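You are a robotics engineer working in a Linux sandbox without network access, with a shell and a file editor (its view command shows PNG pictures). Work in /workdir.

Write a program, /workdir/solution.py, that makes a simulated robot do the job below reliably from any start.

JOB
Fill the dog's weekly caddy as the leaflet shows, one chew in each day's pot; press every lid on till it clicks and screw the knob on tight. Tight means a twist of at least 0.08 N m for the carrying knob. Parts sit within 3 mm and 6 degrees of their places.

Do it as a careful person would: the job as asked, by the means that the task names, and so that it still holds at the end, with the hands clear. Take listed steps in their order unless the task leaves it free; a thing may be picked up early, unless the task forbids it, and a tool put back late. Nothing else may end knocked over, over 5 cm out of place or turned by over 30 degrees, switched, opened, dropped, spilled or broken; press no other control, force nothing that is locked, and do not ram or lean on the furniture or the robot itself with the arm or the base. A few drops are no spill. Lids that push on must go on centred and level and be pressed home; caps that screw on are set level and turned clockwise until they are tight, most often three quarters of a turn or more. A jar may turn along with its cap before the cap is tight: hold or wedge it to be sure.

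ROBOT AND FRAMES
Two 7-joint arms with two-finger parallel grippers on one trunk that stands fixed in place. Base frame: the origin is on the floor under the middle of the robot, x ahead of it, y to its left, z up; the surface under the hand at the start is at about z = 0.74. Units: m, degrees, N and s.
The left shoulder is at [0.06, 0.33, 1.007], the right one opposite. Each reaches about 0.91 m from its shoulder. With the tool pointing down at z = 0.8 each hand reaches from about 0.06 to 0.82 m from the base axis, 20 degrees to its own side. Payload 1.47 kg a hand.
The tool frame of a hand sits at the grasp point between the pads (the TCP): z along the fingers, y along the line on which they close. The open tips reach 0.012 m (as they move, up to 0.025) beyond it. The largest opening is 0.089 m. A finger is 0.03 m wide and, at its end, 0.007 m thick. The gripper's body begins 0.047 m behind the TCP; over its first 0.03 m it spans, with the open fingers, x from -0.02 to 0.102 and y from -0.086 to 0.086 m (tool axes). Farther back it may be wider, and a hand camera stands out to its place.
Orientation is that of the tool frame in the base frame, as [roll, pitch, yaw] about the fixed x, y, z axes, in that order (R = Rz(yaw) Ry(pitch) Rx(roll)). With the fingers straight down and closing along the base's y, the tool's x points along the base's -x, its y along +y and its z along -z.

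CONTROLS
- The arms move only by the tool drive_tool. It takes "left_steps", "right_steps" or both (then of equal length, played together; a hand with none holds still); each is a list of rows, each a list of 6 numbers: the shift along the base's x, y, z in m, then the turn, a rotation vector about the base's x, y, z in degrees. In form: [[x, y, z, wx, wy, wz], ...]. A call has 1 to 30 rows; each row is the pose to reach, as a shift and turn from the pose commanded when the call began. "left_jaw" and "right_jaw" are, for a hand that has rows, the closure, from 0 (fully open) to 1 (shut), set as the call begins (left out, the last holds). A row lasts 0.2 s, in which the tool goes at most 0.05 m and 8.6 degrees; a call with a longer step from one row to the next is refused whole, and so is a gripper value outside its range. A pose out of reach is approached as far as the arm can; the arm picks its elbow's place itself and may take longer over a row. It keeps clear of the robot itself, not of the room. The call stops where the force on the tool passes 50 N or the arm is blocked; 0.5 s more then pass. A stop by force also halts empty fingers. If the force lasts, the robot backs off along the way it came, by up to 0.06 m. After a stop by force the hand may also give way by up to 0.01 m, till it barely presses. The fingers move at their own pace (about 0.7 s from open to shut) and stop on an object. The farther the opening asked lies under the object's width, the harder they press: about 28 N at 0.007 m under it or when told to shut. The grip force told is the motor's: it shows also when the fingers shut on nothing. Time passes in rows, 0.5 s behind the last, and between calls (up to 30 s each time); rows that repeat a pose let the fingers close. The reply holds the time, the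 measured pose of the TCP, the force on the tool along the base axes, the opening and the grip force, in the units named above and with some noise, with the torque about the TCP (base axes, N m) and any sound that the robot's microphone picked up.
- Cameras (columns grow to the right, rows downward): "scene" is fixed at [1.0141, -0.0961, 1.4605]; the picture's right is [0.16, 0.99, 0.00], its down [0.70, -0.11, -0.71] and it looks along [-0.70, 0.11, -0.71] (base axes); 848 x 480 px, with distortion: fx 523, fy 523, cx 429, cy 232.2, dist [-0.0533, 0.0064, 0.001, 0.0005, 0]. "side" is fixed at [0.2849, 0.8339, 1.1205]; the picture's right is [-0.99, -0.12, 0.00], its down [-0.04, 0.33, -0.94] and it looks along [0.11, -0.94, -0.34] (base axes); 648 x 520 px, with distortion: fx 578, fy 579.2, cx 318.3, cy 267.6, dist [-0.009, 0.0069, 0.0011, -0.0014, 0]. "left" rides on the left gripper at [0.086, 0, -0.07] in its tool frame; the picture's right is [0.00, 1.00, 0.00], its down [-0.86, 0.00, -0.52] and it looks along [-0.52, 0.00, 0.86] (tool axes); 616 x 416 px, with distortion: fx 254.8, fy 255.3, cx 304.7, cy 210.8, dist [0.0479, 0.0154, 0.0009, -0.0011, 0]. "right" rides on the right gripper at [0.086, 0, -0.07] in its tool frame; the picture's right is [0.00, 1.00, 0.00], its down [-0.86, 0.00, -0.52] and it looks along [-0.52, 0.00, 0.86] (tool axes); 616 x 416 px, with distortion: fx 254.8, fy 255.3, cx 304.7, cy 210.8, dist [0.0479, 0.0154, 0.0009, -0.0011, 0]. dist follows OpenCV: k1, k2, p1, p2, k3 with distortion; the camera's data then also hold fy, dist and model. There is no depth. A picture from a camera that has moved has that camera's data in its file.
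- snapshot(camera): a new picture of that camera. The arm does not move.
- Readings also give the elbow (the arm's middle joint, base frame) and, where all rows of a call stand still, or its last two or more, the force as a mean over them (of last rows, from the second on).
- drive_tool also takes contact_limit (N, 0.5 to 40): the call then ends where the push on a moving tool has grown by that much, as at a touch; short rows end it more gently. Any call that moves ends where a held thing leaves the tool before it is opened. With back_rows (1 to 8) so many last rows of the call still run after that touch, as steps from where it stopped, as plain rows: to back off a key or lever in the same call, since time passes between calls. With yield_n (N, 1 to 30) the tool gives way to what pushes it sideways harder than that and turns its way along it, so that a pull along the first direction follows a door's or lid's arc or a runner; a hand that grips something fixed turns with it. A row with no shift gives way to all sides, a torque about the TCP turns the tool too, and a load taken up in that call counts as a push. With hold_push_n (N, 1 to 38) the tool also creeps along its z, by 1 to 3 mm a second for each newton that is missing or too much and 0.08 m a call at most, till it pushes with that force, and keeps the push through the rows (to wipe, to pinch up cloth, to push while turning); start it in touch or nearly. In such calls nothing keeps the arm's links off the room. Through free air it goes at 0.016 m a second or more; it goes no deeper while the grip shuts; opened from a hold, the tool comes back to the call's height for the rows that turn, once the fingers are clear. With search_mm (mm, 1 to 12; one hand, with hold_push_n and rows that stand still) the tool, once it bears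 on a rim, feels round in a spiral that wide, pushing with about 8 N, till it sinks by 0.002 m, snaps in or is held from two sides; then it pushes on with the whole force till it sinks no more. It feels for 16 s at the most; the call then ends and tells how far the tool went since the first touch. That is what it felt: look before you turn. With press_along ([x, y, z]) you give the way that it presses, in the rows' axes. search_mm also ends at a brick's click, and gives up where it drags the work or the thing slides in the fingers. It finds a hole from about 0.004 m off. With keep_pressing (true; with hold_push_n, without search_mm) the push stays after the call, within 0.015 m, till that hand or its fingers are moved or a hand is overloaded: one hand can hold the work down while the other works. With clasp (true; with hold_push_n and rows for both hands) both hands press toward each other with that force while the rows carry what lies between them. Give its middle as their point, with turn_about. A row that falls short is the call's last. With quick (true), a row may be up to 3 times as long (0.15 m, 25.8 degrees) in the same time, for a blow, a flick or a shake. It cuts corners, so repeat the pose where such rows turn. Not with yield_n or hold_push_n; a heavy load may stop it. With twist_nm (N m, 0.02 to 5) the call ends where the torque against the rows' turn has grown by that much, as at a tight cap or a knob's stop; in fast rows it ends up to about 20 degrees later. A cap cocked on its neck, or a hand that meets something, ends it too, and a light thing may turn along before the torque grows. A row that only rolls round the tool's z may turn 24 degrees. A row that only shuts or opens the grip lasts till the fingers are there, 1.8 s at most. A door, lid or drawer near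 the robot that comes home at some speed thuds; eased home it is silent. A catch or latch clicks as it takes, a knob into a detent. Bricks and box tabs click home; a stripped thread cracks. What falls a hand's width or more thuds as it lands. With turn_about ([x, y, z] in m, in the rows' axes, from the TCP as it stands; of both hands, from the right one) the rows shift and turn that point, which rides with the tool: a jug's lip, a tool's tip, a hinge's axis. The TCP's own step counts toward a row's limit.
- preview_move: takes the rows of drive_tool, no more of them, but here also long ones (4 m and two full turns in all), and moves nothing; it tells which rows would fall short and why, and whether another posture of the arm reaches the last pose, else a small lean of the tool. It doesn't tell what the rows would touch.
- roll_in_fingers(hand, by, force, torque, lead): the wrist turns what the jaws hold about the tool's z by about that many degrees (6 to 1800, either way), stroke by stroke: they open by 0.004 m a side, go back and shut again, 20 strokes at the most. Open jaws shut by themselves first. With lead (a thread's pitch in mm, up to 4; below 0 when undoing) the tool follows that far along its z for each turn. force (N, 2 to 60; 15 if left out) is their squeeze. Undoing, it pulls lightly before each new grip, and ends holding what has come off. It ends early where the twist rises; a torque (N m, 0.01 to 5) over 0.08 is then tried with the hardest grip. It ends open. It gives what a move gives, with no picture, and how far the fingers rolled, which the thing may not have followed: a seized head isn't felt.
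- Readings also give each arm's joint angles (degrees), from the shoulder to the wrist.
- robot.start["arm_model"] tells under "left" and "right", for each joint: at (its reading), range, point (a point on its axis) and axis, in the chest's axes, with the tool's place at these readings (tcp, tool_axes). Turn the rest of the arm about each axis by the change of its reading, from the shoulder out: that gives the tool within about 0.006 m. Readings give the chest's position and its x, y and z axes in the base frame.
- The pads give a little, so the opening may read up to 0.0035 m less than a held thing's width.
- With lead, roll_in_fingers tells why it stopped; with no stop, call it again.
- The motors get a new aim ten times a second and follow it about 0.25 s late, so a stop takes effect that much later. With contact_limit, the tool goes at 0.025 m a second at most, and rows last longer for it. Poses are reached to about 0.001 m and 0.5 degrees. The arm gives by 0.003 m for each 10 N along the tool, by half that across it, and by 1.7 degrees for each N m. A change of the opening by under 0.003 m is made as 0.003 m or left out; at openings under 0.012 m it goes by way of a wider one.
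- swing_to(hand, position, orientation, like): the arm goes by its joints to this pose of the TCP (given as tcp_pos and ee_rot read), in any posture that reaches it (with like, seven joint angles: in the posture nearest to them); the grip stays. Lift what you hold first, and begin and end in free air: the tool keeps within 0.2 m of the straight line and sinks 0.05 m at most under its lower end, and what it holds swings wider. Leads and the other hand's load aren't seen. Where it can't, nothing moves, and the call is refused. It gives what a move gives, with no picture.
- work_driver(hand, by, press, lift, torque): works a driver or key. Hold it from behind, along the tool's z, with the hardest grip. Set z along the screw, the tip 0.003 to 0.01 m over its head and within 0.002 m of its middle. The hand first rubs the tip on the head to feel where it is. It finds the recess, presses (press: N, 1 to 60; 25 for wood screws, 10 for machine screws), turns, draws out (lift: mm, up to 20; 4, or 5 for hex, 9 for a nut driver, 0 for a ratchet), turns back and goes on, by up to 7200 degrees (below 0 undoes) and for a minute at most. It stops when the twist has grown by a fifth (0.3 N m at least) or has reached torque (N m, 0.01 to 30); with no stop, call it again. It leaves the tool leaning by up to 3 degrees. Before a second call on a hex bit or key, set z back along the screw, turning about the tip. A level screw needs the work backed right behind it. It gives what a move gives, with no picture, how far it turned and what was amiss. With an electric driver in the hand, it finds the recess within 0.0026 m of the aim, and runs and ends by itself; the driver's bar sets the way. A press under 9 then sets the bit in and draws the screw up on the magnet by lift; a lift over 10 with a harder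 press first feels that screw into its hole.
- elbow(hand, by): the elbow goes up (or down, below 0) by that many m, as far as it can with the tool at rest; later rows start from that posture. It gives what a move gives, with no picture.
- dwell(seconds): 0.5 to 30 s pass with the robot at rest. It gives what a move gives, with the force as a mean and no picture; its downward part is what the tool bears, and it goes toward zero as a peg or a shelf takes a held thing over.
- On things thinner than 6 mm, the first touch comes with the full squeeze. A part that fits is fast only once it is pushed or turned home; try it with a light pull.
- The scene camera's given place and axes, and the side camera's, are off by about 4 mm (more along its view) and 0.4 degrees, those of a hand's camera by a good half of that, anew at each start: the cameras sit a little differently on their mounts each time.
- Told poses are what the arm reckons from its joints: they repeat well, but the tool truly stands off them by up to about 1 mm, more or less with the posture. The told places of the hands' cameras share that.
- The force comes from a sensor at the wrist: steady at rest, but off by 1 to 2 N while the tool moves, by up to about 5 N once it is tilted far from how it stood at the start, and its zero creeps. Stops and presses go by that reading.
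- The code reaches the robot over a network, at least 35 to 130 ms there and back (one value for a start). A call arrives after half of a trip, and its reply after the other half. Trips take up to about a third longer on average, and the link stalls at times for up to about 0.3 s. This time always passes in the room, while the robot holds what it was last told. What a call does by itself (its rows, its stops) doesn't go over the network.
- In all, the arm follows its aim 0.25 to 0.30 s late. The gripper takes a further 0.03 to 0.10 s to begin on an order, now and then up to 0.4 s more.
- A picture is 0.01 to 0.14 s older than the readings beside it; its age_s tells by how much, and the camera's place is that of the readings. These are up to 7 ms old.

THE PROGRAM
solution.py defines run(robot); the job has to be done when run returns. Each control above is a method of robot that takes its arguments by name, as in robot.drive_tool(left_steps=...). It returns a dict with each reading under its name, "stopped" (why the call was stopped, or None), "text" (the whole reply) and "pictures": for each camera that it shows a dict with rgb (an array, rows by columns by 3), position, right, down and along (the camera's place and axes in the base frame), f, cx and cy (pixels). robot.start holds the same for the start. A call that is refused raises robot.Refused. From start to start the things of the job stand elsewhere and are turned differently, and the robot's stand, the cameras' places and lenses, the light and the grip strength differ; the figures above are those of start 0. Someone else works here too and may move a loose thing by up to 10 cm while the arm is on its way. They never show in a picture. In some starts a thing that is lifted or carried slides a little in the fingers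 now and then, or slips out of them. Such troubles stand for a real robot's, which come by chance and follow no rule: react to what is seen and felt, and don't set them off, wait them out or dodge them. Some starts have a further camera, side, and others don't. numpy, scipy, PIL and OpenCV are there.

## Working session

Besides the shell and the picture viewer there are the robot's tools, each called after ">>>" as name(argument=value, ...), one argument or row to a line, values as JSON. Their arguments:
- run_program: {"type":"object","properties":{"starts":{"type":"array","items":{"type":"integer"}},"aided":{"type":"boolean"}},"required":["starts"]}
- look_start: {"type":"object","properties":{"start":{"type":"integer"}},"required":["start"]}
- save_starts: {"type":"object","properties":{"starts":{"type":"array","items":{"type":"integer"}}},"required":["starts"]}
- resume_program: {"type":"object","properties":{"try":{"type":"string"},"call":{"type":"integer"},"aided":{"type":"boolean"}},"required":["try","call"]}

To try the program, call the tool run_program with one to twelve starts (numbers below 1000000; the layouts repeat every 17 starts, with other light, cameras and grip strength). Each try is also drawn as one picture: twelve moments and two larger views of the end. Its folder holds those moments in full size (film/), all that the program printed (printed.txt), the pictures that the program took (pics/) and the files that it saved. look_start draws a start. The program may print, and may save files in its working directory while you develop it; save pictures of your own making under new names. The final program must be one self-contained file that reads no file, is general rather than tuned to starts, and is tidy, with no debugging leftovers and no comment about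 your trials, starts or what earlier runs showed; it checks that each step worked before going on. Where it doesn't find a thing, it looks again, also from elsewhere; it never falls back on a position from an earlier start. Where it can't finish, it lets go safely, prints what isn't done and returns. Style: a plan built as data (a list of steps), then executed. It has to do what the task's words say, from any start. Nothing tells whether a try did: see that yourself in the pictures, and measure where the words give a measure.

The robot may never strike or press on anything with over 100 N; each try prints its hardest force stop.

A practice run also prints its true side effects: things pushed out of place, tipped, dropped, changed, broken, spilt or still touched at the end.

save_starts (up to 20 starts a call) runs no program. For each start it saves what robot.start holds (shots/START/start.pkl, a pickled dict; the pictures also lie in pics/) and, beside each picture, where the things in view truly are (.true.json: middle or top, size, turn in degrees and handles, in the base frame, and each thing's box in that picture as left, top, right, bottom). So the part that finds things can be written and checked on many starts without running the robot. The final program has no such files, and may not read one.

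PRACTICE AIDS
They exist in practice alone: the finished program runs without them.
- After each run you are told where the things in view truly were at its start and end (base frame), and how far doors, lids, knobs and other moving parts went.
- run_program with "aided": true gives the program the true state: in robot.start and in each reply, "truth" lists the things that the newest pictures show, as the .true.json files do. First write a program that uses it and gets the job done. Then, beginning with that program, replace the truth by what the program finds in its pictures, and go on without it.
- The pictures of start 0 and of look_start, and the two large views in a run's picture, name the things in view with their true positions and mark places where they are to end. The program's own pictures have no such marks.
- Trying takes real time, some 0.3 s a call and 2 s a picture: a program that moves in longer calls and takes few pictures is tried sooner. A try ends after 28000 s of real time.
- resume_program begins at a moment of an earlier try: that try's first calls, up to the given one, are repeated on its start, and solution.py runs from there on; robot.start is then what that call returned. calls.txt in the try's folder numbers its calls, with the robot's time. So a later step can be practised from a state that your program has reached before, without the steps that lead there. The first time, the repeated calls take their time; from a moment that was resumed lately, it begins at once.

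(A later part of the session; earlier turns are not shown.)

View /workdir/v/m0.png

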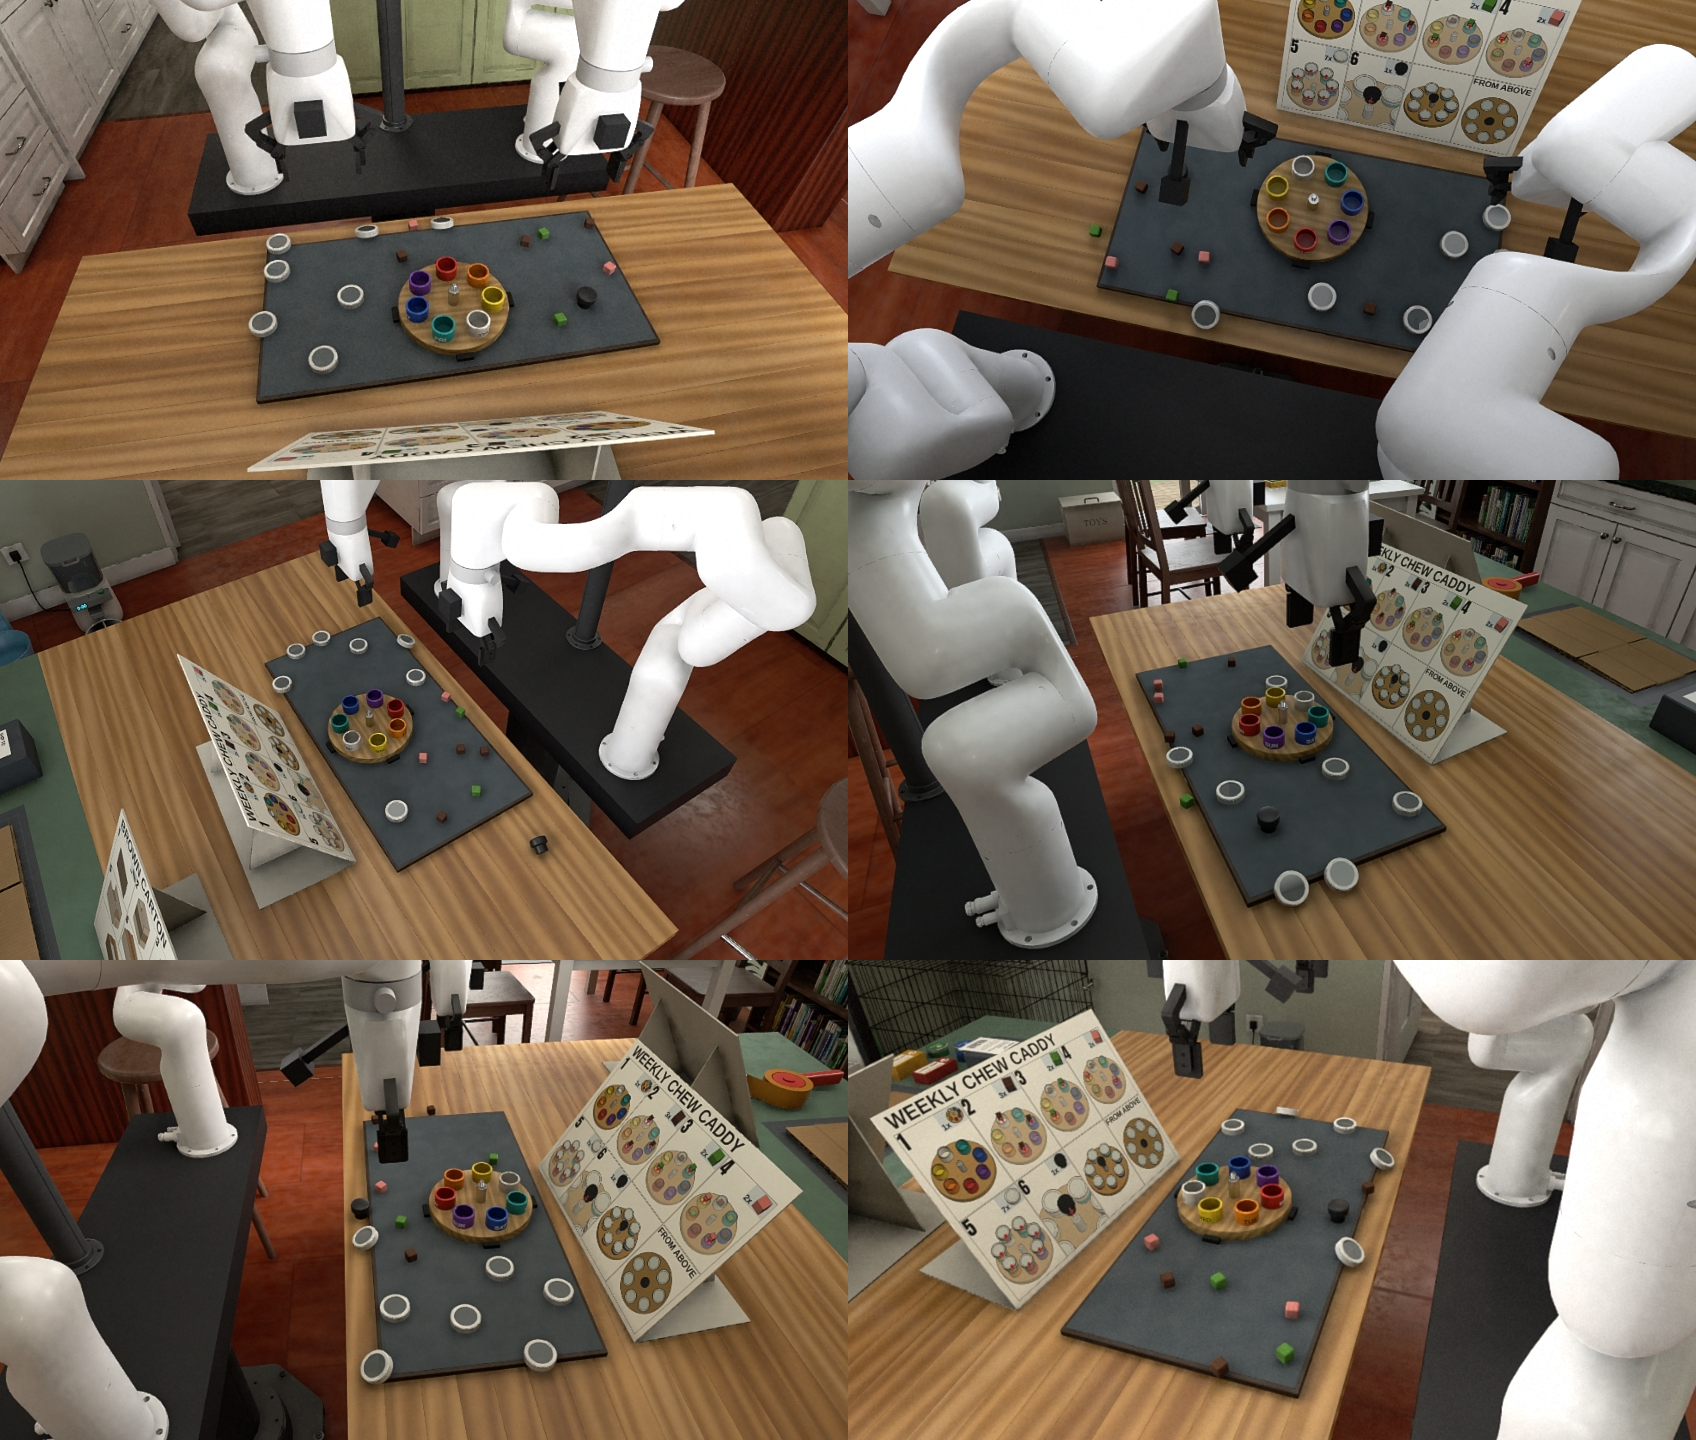

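View /workdir/v/m1.png

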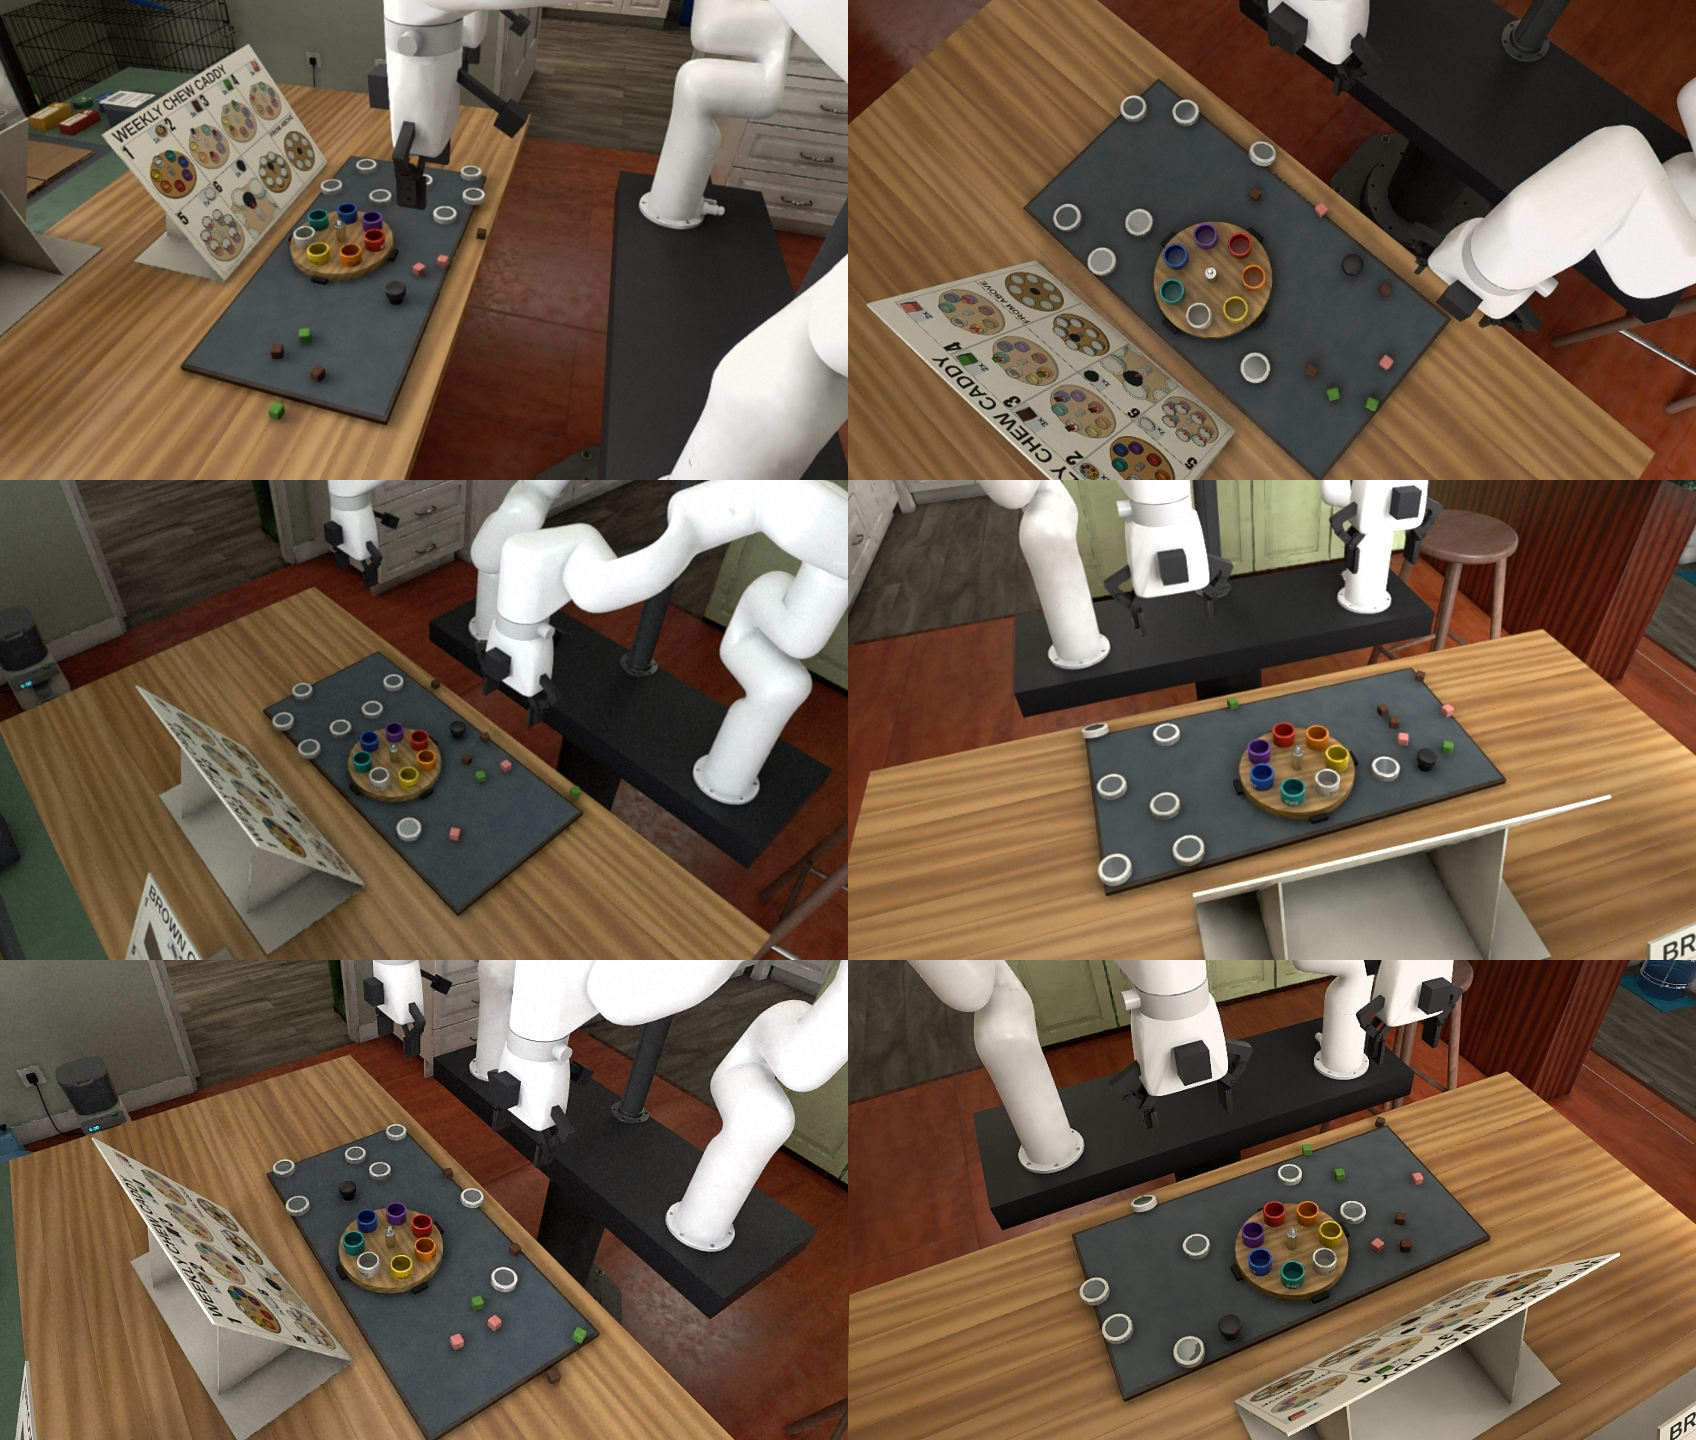

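View /workdir/v/m2.png

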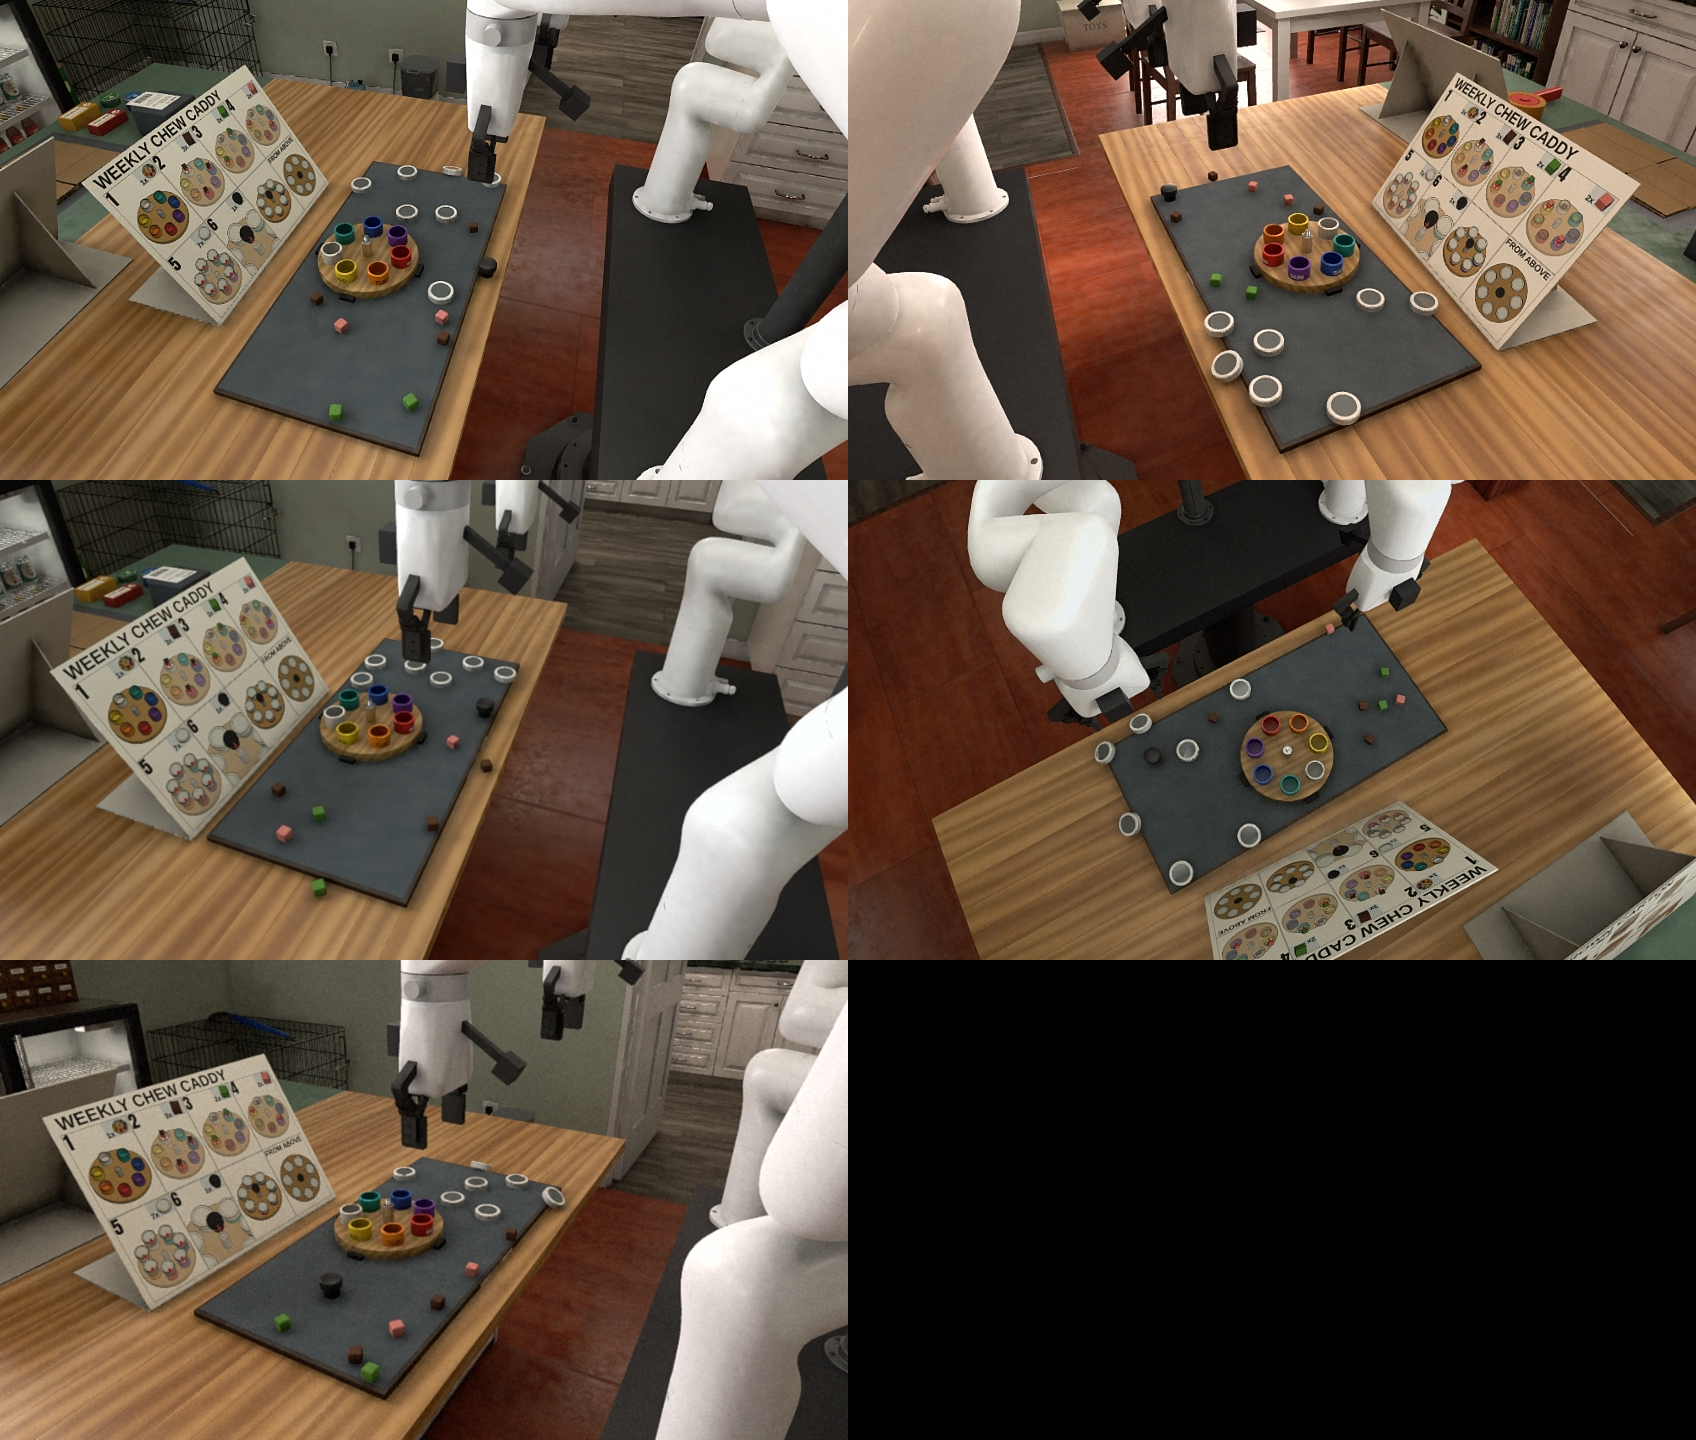

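```bash
cd /workdir; cat > lib0.py <<'E'
import numpy as np, cv2, pickle, time
from scipy.spatial.transform import Rotation as Rot
def Rof(rpy): return Rot.from_euler('xyz', rpy, degrees=True).as_matrix()
DOWN=np.diag([-1.,1,-1])
def Rz(a): return Rot.from_euler('z',a,degrees=True).as_matrix()
def Ry(a): return Rot.from_euler('y',a,degrees=True).as_matrix()
def Rx(a): return Rot.from_euler('x',a,degrees=True).as_matrix()
class Arm:
    def __init__(s,robot,h):
        s.r=robot; s.h=h; s.last=robot.start
        s.p=np.array(robot.start[h+'_tcp_pos']); s.R=Rof(robot.start[h+'_ee_rot'])
    def go(s,p,R=None,jaw=None,step=0.04,hold=0,**kw):
        p=np.array(p,float); R=s.R if R is None else R
        d=p-s.p; w=Rot.from_matrix(R@s.R.T).as_rotvec(degrees=True)
        n=max(1,int(np.ceil(max(np.linalg.norm(d)/step,np.linalg.norm(w)/8))))
        rows=[list(np.r_[d,w]*min(1,(i+1)/n)) for i in range(n+hold)]
        a={s.h+'_steps':rows}
        if jaw is not None:a[s.h+'_jaw']=jaw
        o=s.r.drive_tool(**a,**kw); s.last=o
        s.p,s.R=p,R
        if o['stopped']:
            s.p=np.array(o[s.h+'_tcp_pos']); s.R=Rof(o[s.h+'_ee_rot'])
        return o
    def snap(s,name):
        o=s.r.snapshot(camera=s.h)
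        pickle.dump(o,open(name+'.pkl','wb'))
        cv2.imwrite(name+'.png',o['pictures'][s.h]['rgb'][:,:,::-1])
        return o
E
cat lib0.py > solution.py; cat >> solution.py <<'E'
def run(robot):
    L=Arm(robot,'left'); R=Arm(robot,'right')
    print(robot.start.get('truth'))
    t=time.time()
    o=R.go([0.35,-0.35,1.03]); print(o['text'], list(o['pictures']), time.time()-t)
    for i,y in enumerate([0.13,0.03,-0.07]):
        o=L.go([0.66,y,0.98],Ry(-15)@DOWN); print(o['stopped']); L.snap(f'leaf{i}')
    L.go([0.50,0.03,0.95],DOWN); L.snap('cad0')
    L.go([0.50,0.03,0.87],DOWN); L.snap('cad1')
    L.go([0.55,0.03,0.87],DOWN); L.snap('cad2')
    L.go([0.52,0.25,0.87],DOWN)
    L.go([0.522,0.253,0.81],DOWN); L.snap('knob')
    L.go([0.369,0.194,0.81],DOWN); L.snap('chew')
    L.go([0.369,0.194,0.87],DOWN)
    L.go([0.289,0.048,0.87],DOWN); L.snap('tl0')
    L.go([0.289,0.048,0.81],DOWN); L.snap('tl1')
    L.go([0.289,0.048,0.9],DOWN)
    L.go([0.35,0.3,1.0],DOWN)
    R.go([0.446,-0.139,0.87],DOWN); R.snap('lid0')
    R.go([0.446,-0.139,0.80],DOWN); o=R.snap('lid1'); print(o['text'])
    R.go([0.446,-0.139,0.87],DOWN,jaw=1,hold=3); o=R.snap('shut'); print(o['text'])
    print(time.time()-t)
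E
```

```text
(no output)
```

>>> run_program(
  starts=[0],
  aided=true,
)

```text
start 0: the program ran to its end; ended at 30 s after 31 calls; force stops 0; side effects: none; picture: runs/002_start0/film.png
truly, at the start (base frame, m): joint chew middle [0.369, -0.041, 0.76], turned -76.0 degrees; probiotic chew middle [0.355, 0.233, 0.76], turned 16.0 degrees; salmon chew middle [0.459, 0.323, 0.76], turned 117.0 degrees; joint chew middle [0.369, 0.194, 0.76], turned -116.0 degrees; probiotic chew middle [0.552, 0.197, 0.76], turned 98.0 degrees; joint chew middle [0.342, 0.332, 0.76], turned 69.0 degrees; salmon chew middle [0.28, -0.008, 0.749], turned 96.0 degrees; window lid middle [0.297, -0.267, 0.758], turned -113.0 degrees; window lid middle [0.48, -0.285, 0.758], turned 24.0 degrees; window lid middle [0.289, 0.048, 0.755], turned -92.0 degrees; window lid middle [0.366, -0.267, 0.758], turned -177.0 degrees; window lid middle [0.563, -0.188, 0.758], turned 177.0 degrees; window lid middle [0.446, -0.139, 0.758], turned 102.0 degrees; window lid middle [0.288, -0.099, 0.755], turned -133.0 degrees; carrying knob middle [0.522, 0.253, 0.767], turned 82.0 degrees; weekly chew caddy middle [0.495, 0.03, 0.783], turned -90.0 degrees
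truly, at the end (base frame, m): joint chew middle [0.369, -0.041, 0.76], turned -76.0 degrees; probiotic chew middle [0.355, 0.233, 0.76], turned 16.0 degrees; salmon chew middle [0.459, 0.323, 0.76], turned 117.0 degrees; joint chew middle [0.369, 0.194, 0.76], turned -116.0 degrees; probiotic chew middle [0.552, 0.197, 0.76], turned 98.0 degrees; joint chew middle [0.342, 0.332, 0.76], turned 69.0 degrees; salmon chew middle [0.28, -0.008, 0.749], turned 96.0 degrees; window lid middle [0.297, -0.267, 0.758], turned -113.0 degrees; window lid middle [0.48, -0.285, 0.758], turned 24.0 degrees; window lid middle [0.289, 0.048, 0.755], turned -92.0 degrees; window lid middle [0.366, -0.267, 0.758], turned -177.0 degrees; window lid middle [0.563, -0.188, 0.758], turned 177.0 degrees; window lid middle [0.446, -0.139, 0.758], turned 102.0 degrees; window lid middle [0.288, -0.099, 0.755], turned -133.0 degrees; carrying knob middle [0.522, 0.253, 0.767], turned 82.0 degrees; weekly chew caddy middle [0.495, 0.03, 0.783], turned -90.0 degrees
ize': [0.017, 0.017, 0.017], 'yaw': 98.0, 'tilt': 0, 'foot_top_z': [0.752, 0.769]}, {'name': 'joint chew', 'centre': [0.342, 0.332, 0.76], 'size': [0.017, 0.017, 0.017], 'yaw': 69.0, 'tilt': 0, 'foot_top_z': [0.752, 0.769]}, {'name': 'salmon chew', 'centre': [0.28, -0.008, 0.749], 'size': [0.017, 0.017, 0.017], 'yaw': 96.0, 'tilt': 0, 'foot_top_z': [0.74, 0.757]}, {'name': 'window lid', 'centre': [0.297, -0.267, 0.758], 'size': [0.044, 0.044, 0.012], 'yaw': -113.0, 'tilt': 0, 'foot_top_z': [0.752, 0.764]}, {'name': 'window lid', 'centre': [0.48, -0.285, 0.758], 'size': [0.044, 0.044, 0.012], 'yaw': 24.0, 'tilt': 0, 'foot_top_z': [0.752, 0.764]}, {'name': 'window lid', 'centre': [0.289, 0.048, 0.755], 'size': [0.044, 0.044, 0.012], 'yaw':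 -92.0, 'tilt': 28, 'foot_top_z': [0.739, 0.772]}, {'name': 'window lid', 'centre': [0.366, -0.267, 0.758], 'size': [0.044, 0.044, 0.012], 'yaw': -177.0, 'tilt': 0, 'foot_top_z': [0.752, 0.764]}, {'name': 'window lid', 'centre': [0.563, -0.188, 0.758], 'size': [0.044, 0.044, 0.012], 'yaw': 177.0, 'tilt': 0, 'foot_top_z': [0.752, 0.764]}, {'name': 'window lid', 'centre': [0.446, -0.139, 0.758], 'size': [0.044, 0.044, 0.012], 'yaw': 102.0, 'tilt': 0, 'foot_top_z': [0.752, 0.764]}, {'name': 'window lid', 'centre': [0.288, -0.099, 0.755], 'size': [0.044, 0.044, 0.012], 'yaw': -133.0, 'tilt': 27, 'foot_top_z': [0.736, 0.775]}, {'name': 'carrying knob', 'centre': [0.522, 0.253, 0.767], 'size': [0.034, 0.034, 0.03], 'yaw': 82.0, 'tilt': 0, 'foot_top_z': [0.752, 0.782]}, {'name': 'weekly chew caddy', 'centre': [0.495, 0.03, 0.783], 'size': [0.184, 0.184, 0.063], 'yaw': -90.0, 'tilt': 0, 'foot_top_z': [0.752, 0.815]}]
time: 1.8
left_tcp_pos: [0.4767, 0.2132, 1.0033]
left_ee_rot: [-180.0, 0.0, -180.0]
left_force: [0.1, 0.0, 0.1]
left_torque: [0.0, 0.03, 0.0]
left_grip_width: 0.0888
left_grasp_force: 0.1
left_joint angles: [34.2, -8.7, -17.4, 119.9, -2.8, 68.5, -162.0]
left_elbow: [0.0729, 0.34, 1.3041]
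right_tcp_pos: [0.3492, -0.3505, 1.0299]
right_ee_rot: [179.8, 0.2, -179.9]
right_force: [-0.3, 0.3, -0.2]
right_torque: [-0.04, -0.04, 0.01]
right_grip_width: 0.0888
right_grasp_force: 0.0
right_joint angles: [58.2, -56.2, -40.5, 137.1, -32.6, 91.1, -148.2]
right_elbow: [-0.0281, -0.5361, 1.203]
right joints allow a turn about the tool's z of: [360.0, -80.0]
chest position: [0.0001, 0.0001, 1.0069]
chest axes: [[1.0, -0.0001, 0.0], [0.0001, 1.0, 0.0], [0.0, 0.0, 1.0]] [] 4.4600207805633545
None
None
None
taken
taken
73.77019476890564
```

```bash
cd /workdir; ls -R runs/002_start0 | head -80; cat runs/002_start0/calls.txt | head -20; cd runs/002_start0; python3 -c "
import cv2,numpy as np
ims=[cv2.imread(f'leaf{i}.png')[::-1,::-1] for i in range(3)]
cv2.imwrite('/workdir/v/a.png',np.vstack([cv2.resize(i,None,fx=2,fy=2,interpolation=cv2.INTER_CUBIC) for i in ims[1:2]]))
"
```

```text
runs/002_start0:
cad0.pkl
cad0.png
cad1.pkl
cad1.png
cad2.pkl
cad2.png
calls.txt
chew.pkl
chew.png
film
film.png
knob.pkl
knob.png
leaf0.pkl
leaf0.png
leaf1.pkl
leaf1.png
leaf2.pkl
leaf2.png
lid0.pkl
lid0.png
lid1.pkl
lid1.png
pics
printed.txt
shut.pkl
shut.png
solution.py
tl0.pkl
tl0.png
tl1.pkl
tl1.png

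runs/002_start0/film:
00_0s.png
01_6s.png
02_6s.png
03_11s.png
04_11s.png
05_17s.png
06_17s.png
07_22s.png
08_22s.png
09_27s.png
10_27s.png
11_30s.png

runs/002_start0/pics:
000_left.json
000_left.png
000_right.json
000_right.png
000_scene.json
000_scene.png
000_side.json
000_side.png
003_left.json
003_left.png
006_left.json
006_left.png
008_left.json
008_left.png
010_left.json
010_left.png
013_left.json
013_left.png
015_left.json
015_left.png
018_left.json
018_left.png
021_left.json
021_left.png
024_left.json
024_left.png
026_left.json
026_left.png
032_right.json
032_right.png
034_right.json
1 1.8 s drive_tool
2 4.4 s drive_tool
3 4.4 s snapshot
4 5.6 s drive_tool
5 5.7 s snapshot
6 7.0 s drive_tool
7 7.1 s snapshot
8 9.5 s drive_tool
9 9.5 s snapshot
10 10.7 s drive_tool
11 10.7 s snapshot
12 11.9 s drive_tool
13 11.9 s snapshot
14 13.7 s drive_tool
15 14.8 s drive_tool
16 14.9 s snapshot
17 16.5 s drive_tool
18 16.6 s snapshot
19 17.6 s drive_tool
20 19.9 s drive_tool
```

View /workdir/v/a.png

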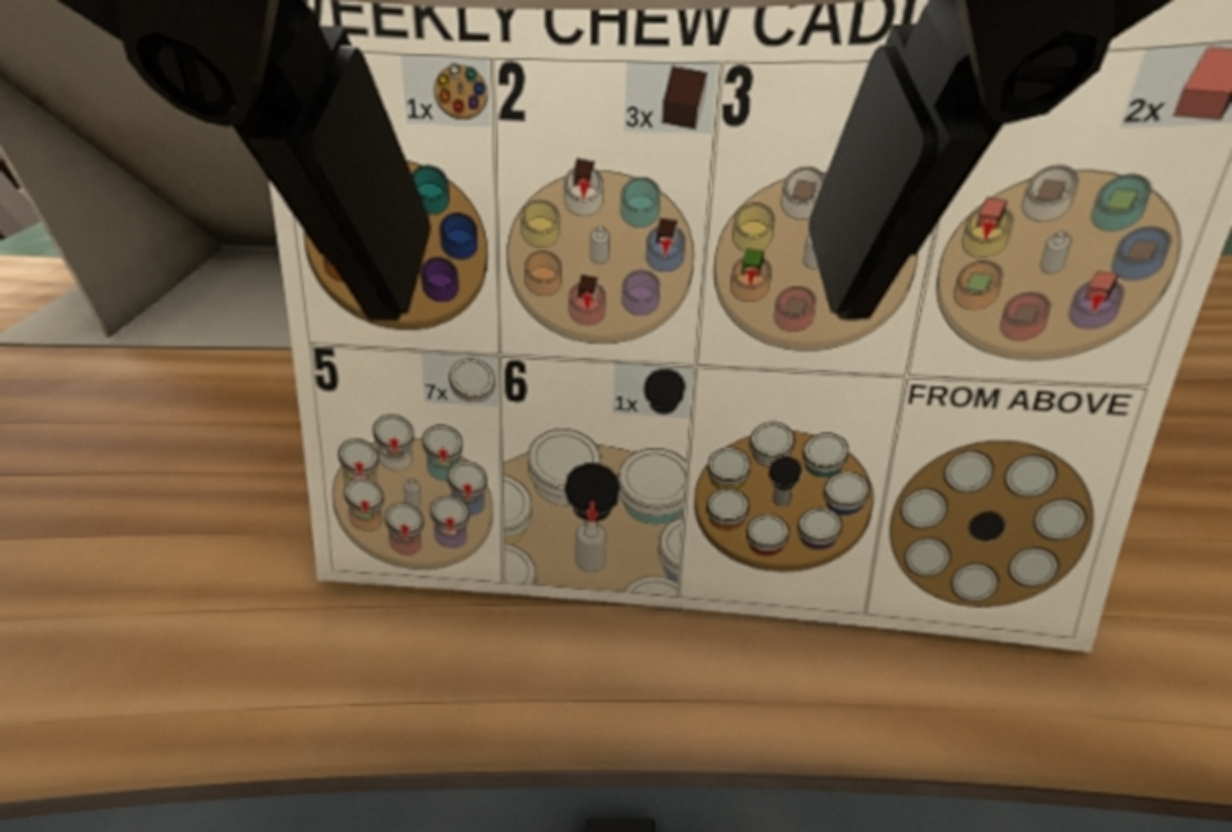

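```bash
cd /workdir/runs/002_start0; python3 -c "
import cv2,numpy as np
n=['cad0','cad1','cad2','knob','chew','tl0','tl1','lid1','shut']
ims=[cv2.imread(f'{i}.png') for i in n]
cv2.imwrite('/workdir/v/a.png',np.vstack([np.hstack(ims[i:i+3]) for i in (0,3,6)]))
"
```

```text
(no output)
```

View /workdir/v/a.png

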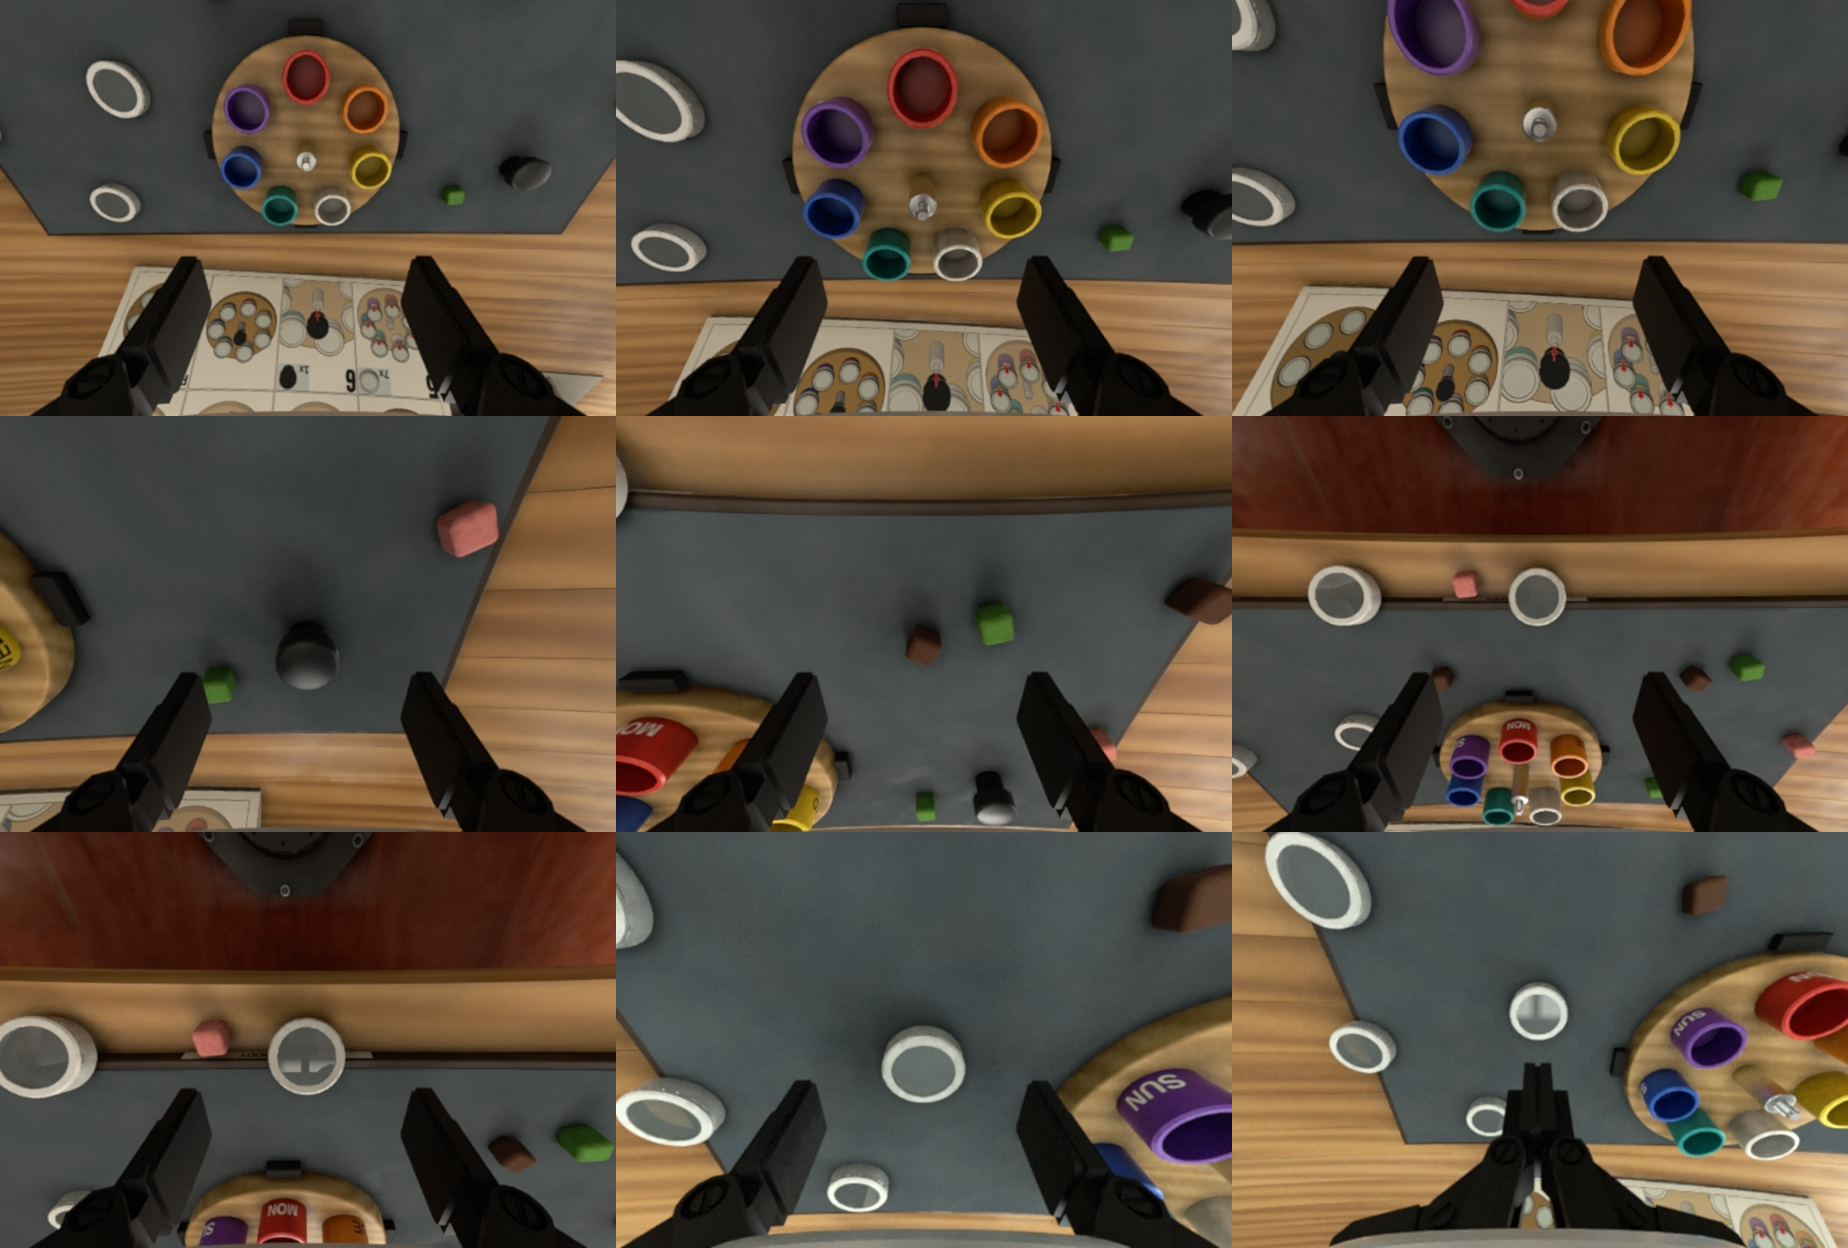

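```bash
cd /workdir; cat > cam.py <<'E'
import numpy as np, cv2, pickle, json
class Cam:
    def __init__(s,p):
        s.rgb=p.get('rgb'); s.pos=np.array(p['position'],float)
        R=np.array([p['right'],p['down'],p['along']],float)
        u,_,v=np.linalg.svd(R); s.R=u@v
        s.K=np.array([[p['f'],0,p['cx']],[0,p.get('fy',p['f']),p['cy']],[0,0,1]]); s.d=np.array(p.get('dist',np.zeros(5)),float)
    def proj(s,P):
        P=np.asarray(P,float); q=(P-s.pos)@s.R.T; z=np.maximum(q[...,2],1e-3)
        x,y=q[...,0]/z,q[...,1]/z; r2=x*x+y*y; k1,k2,p1,p2,k3=s.d
        g=1+r2*(k1+r2*(k2+r2*k3))
        return np.stack([s.K[0,0]*(x*g+2*p1*x*y+p2*(r2+2*x*x))+s.K[0,2], s.K[1,1]*(y*g+p1*(r2+2*y*y)+2*p2*x*y)+s.K[1,2]],-1)
    def ray(s,uv):
        uv=np.asarray(uv,float); n=cv2.undistortPointsIter(uv.reshape(-1,1,2),s.K,s.d,None,None,(3,30,1e-9)).reshape(-1,2)
        return (np.c_[n,np.ones(len(n))]@s.R).reshape(uv.shape[:-1]+(3,))
    def atz(s,uv,z):
        r=s.ray(uv); return s.pos+r*((z-s.pos[2])/r[...,2])[...,None]
    def warp(s,P):
        uv=s.proj(P).astype(np.float32); return cv2.remap(s.rgb,uv[...,0],uv[...,1],cv2.INTER_CUBIC)
    def top(s,c,half,z,res):
        g=np.arange(-half,half,res); X,Y=np.meshgrid(c[0]-g,c[1]-g,indexing='ij')
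        return s.warp(np.stack([X,Y,np.full_like(X,z)],-1))
def load(f):
    o=pickle.load(open(f,'rb')); return Cam(list(o['pictures'].values())[0])
def loadpic(f):
    j=json.load(open(f[:-4]+'.json')); j['rgb']=cv2.imread(f)[:,:,::-1].copy(); return Cam(j)
def tri(cams,uvs):
    A=np.zeros((3,3));b=np.zeros(3)
    for c,uv in zip(cams,uvs):
        r=c.ray(np.array(uv,float)); r/=np.linalg.norm(r); M=np.eye(3)-np.outer(r,r); A+=M; b+=M@c.pos
    return np.linalg.solve(A,b)
def save(f,im): cv2.imwrite(f,np.ascontiguousarray(im[:,:,::-1]))
def grid(ims,n):
    ims=list(ims)
    while len(ims)%n: ims.append(ims[0]*0)
    return np.vstack([np.hstack(ims[i:i+n]) for i in range(0,len(ims),n)])
E
python3 -c "
from cam import *
r='runs/002_start0/'
sc=loadpic('shots/0/pics/000_scene.png'); lf=load(r+'leaf1.pkl')
print('top corners',sc.ray([247,471.]),sc.ray([715,433.]))
print('bottom corners', lf.atz(np.array([[616-318/2,416-580/2],[616-1090/2,416-650/2]]),0.742))
c0=load(r+'cad0.pkl'); print(c0.atz(np.array([134,267.]),0.742))
sd=loadpic('shots/0/pics/000_side.png')
print('top right corner',tri([sc,sd],[(247,471),(95,125)]))
ims=[]
for n in ['cad1','cad2']:
    c=load(r+n+'.pkl'); ims.append(c.top([0.495,0.03],0.1,0.792,0.00025))
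save('v/a.png',grid(ims,2))
for s in range(17):
    st=pickle.load(open(f'shots/{s}/start.pkl','rb'))
    print(s,[(k,round(p['f']),p['rgb'].shape[:2],np.round(p['position'],2).tolist()) for k,p in st['pictures'].items() if k in('side','left')])
"
```

```text
top corners [-0.43314822 -0.28918273 -1.03417942] [-0.3386727   0.62043289 -0.98315494]
bottom corners [[ 0.70863586  0.20694427  0.742     ]
 [ 0.67426619 -0.21467303  0.742     ]]
[ 0.6747746  -0.21367746  0.742     ]
top right corner [ 0.8286399  -0.22013573  1.01029584]
0 [('left', 255, (416, 616), [0.39, 0.21, 1.07]), ('side', 578, (520, 648), [0.28, 0.83, 1.12])]
1 [('left', 255, (416, 616), [0.3, 0.06, 1.15]), ('side', 591, (520, 648), [0.69, 0.38, 1.58])]
2 [('left', 255, (416, 616), [0.28, 0.15, 1.15]), ('side', 684, (520, 648), [0.18, -0.07, 1.82])]
3 [('left', 255, (416, 616), [0.38, 0.01, 1.11]), ('side', 709, (520, 648), [0.03, 0.08, 2.06])]
4 [('left', 255, (416, 616), [0.48, 0.24, 1.07]), ('side', 540, (520, 648), [0.3, 0.09, 1.79])]
5 [('left', 255, (416, 616), [0.38, 0.02, 1.15]), ('side', 593, (520, 648), [0.06, -0.08, 1.76])]
6 [('left', 255, (416, 616), [0.34, 0.18, 1.13]), ('side', 604, (520, 648), [0.38, 0.19, 1.77])]
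7 [('left', 255, (416, 616), [0.35, 0.16, 1.06]), ('side', 603, (520, 648), [0.34, -0.41, 1.72])]
8 [('left', 255, (416, 616), [0.37, 0.08, 1.09]), ('side', 654, (520, 648), [0.26, -0.23, 1.76])]
9 [('left', 255, (416, 616), [0.35, 0.15, 1.13]), ('side', 592, (520, 648), [0.3, -0.19, 1.77])]
10 [('left', 255, (416, 616), [0.34, 0.19, 1.08]), ('side', 666, (520, 648), [0.12, 0.66, 1.51])]
11 [('left', 255, (416, 616), [0.33, 0.2, 1.11]), ('side', 709, (520, 648), [0.06, 0.01, 1.78])]
12 [('left', 255, (416, 616), [0.3, 0.09, 1.14]), ('side', 595, (520, 648), [0.33, -0.17, 1.73])]
13 [('left', 255, (416, 616), [0.34, 0.17, 1.13]), ('side', 528, (520, 648), [0.39, 0.05, 1.76])]
14 [('left', 255, (416, 616), [0.33, 0.2, 1.14]), ('side', 645, (520, 648), [0.54, 0.31, 1.75])]
15 [('left', 255, (416, 616), [0.37, 0.09, 1.09]), ('side', 647, (520, 648), [0.13, -0.05, 1.72])]
16 [('left', 255, (416, 616), [0.34, 0.17, 1.09]), ('side', 709, (520, 648), [0.9, -0.15, 2.1])]
```

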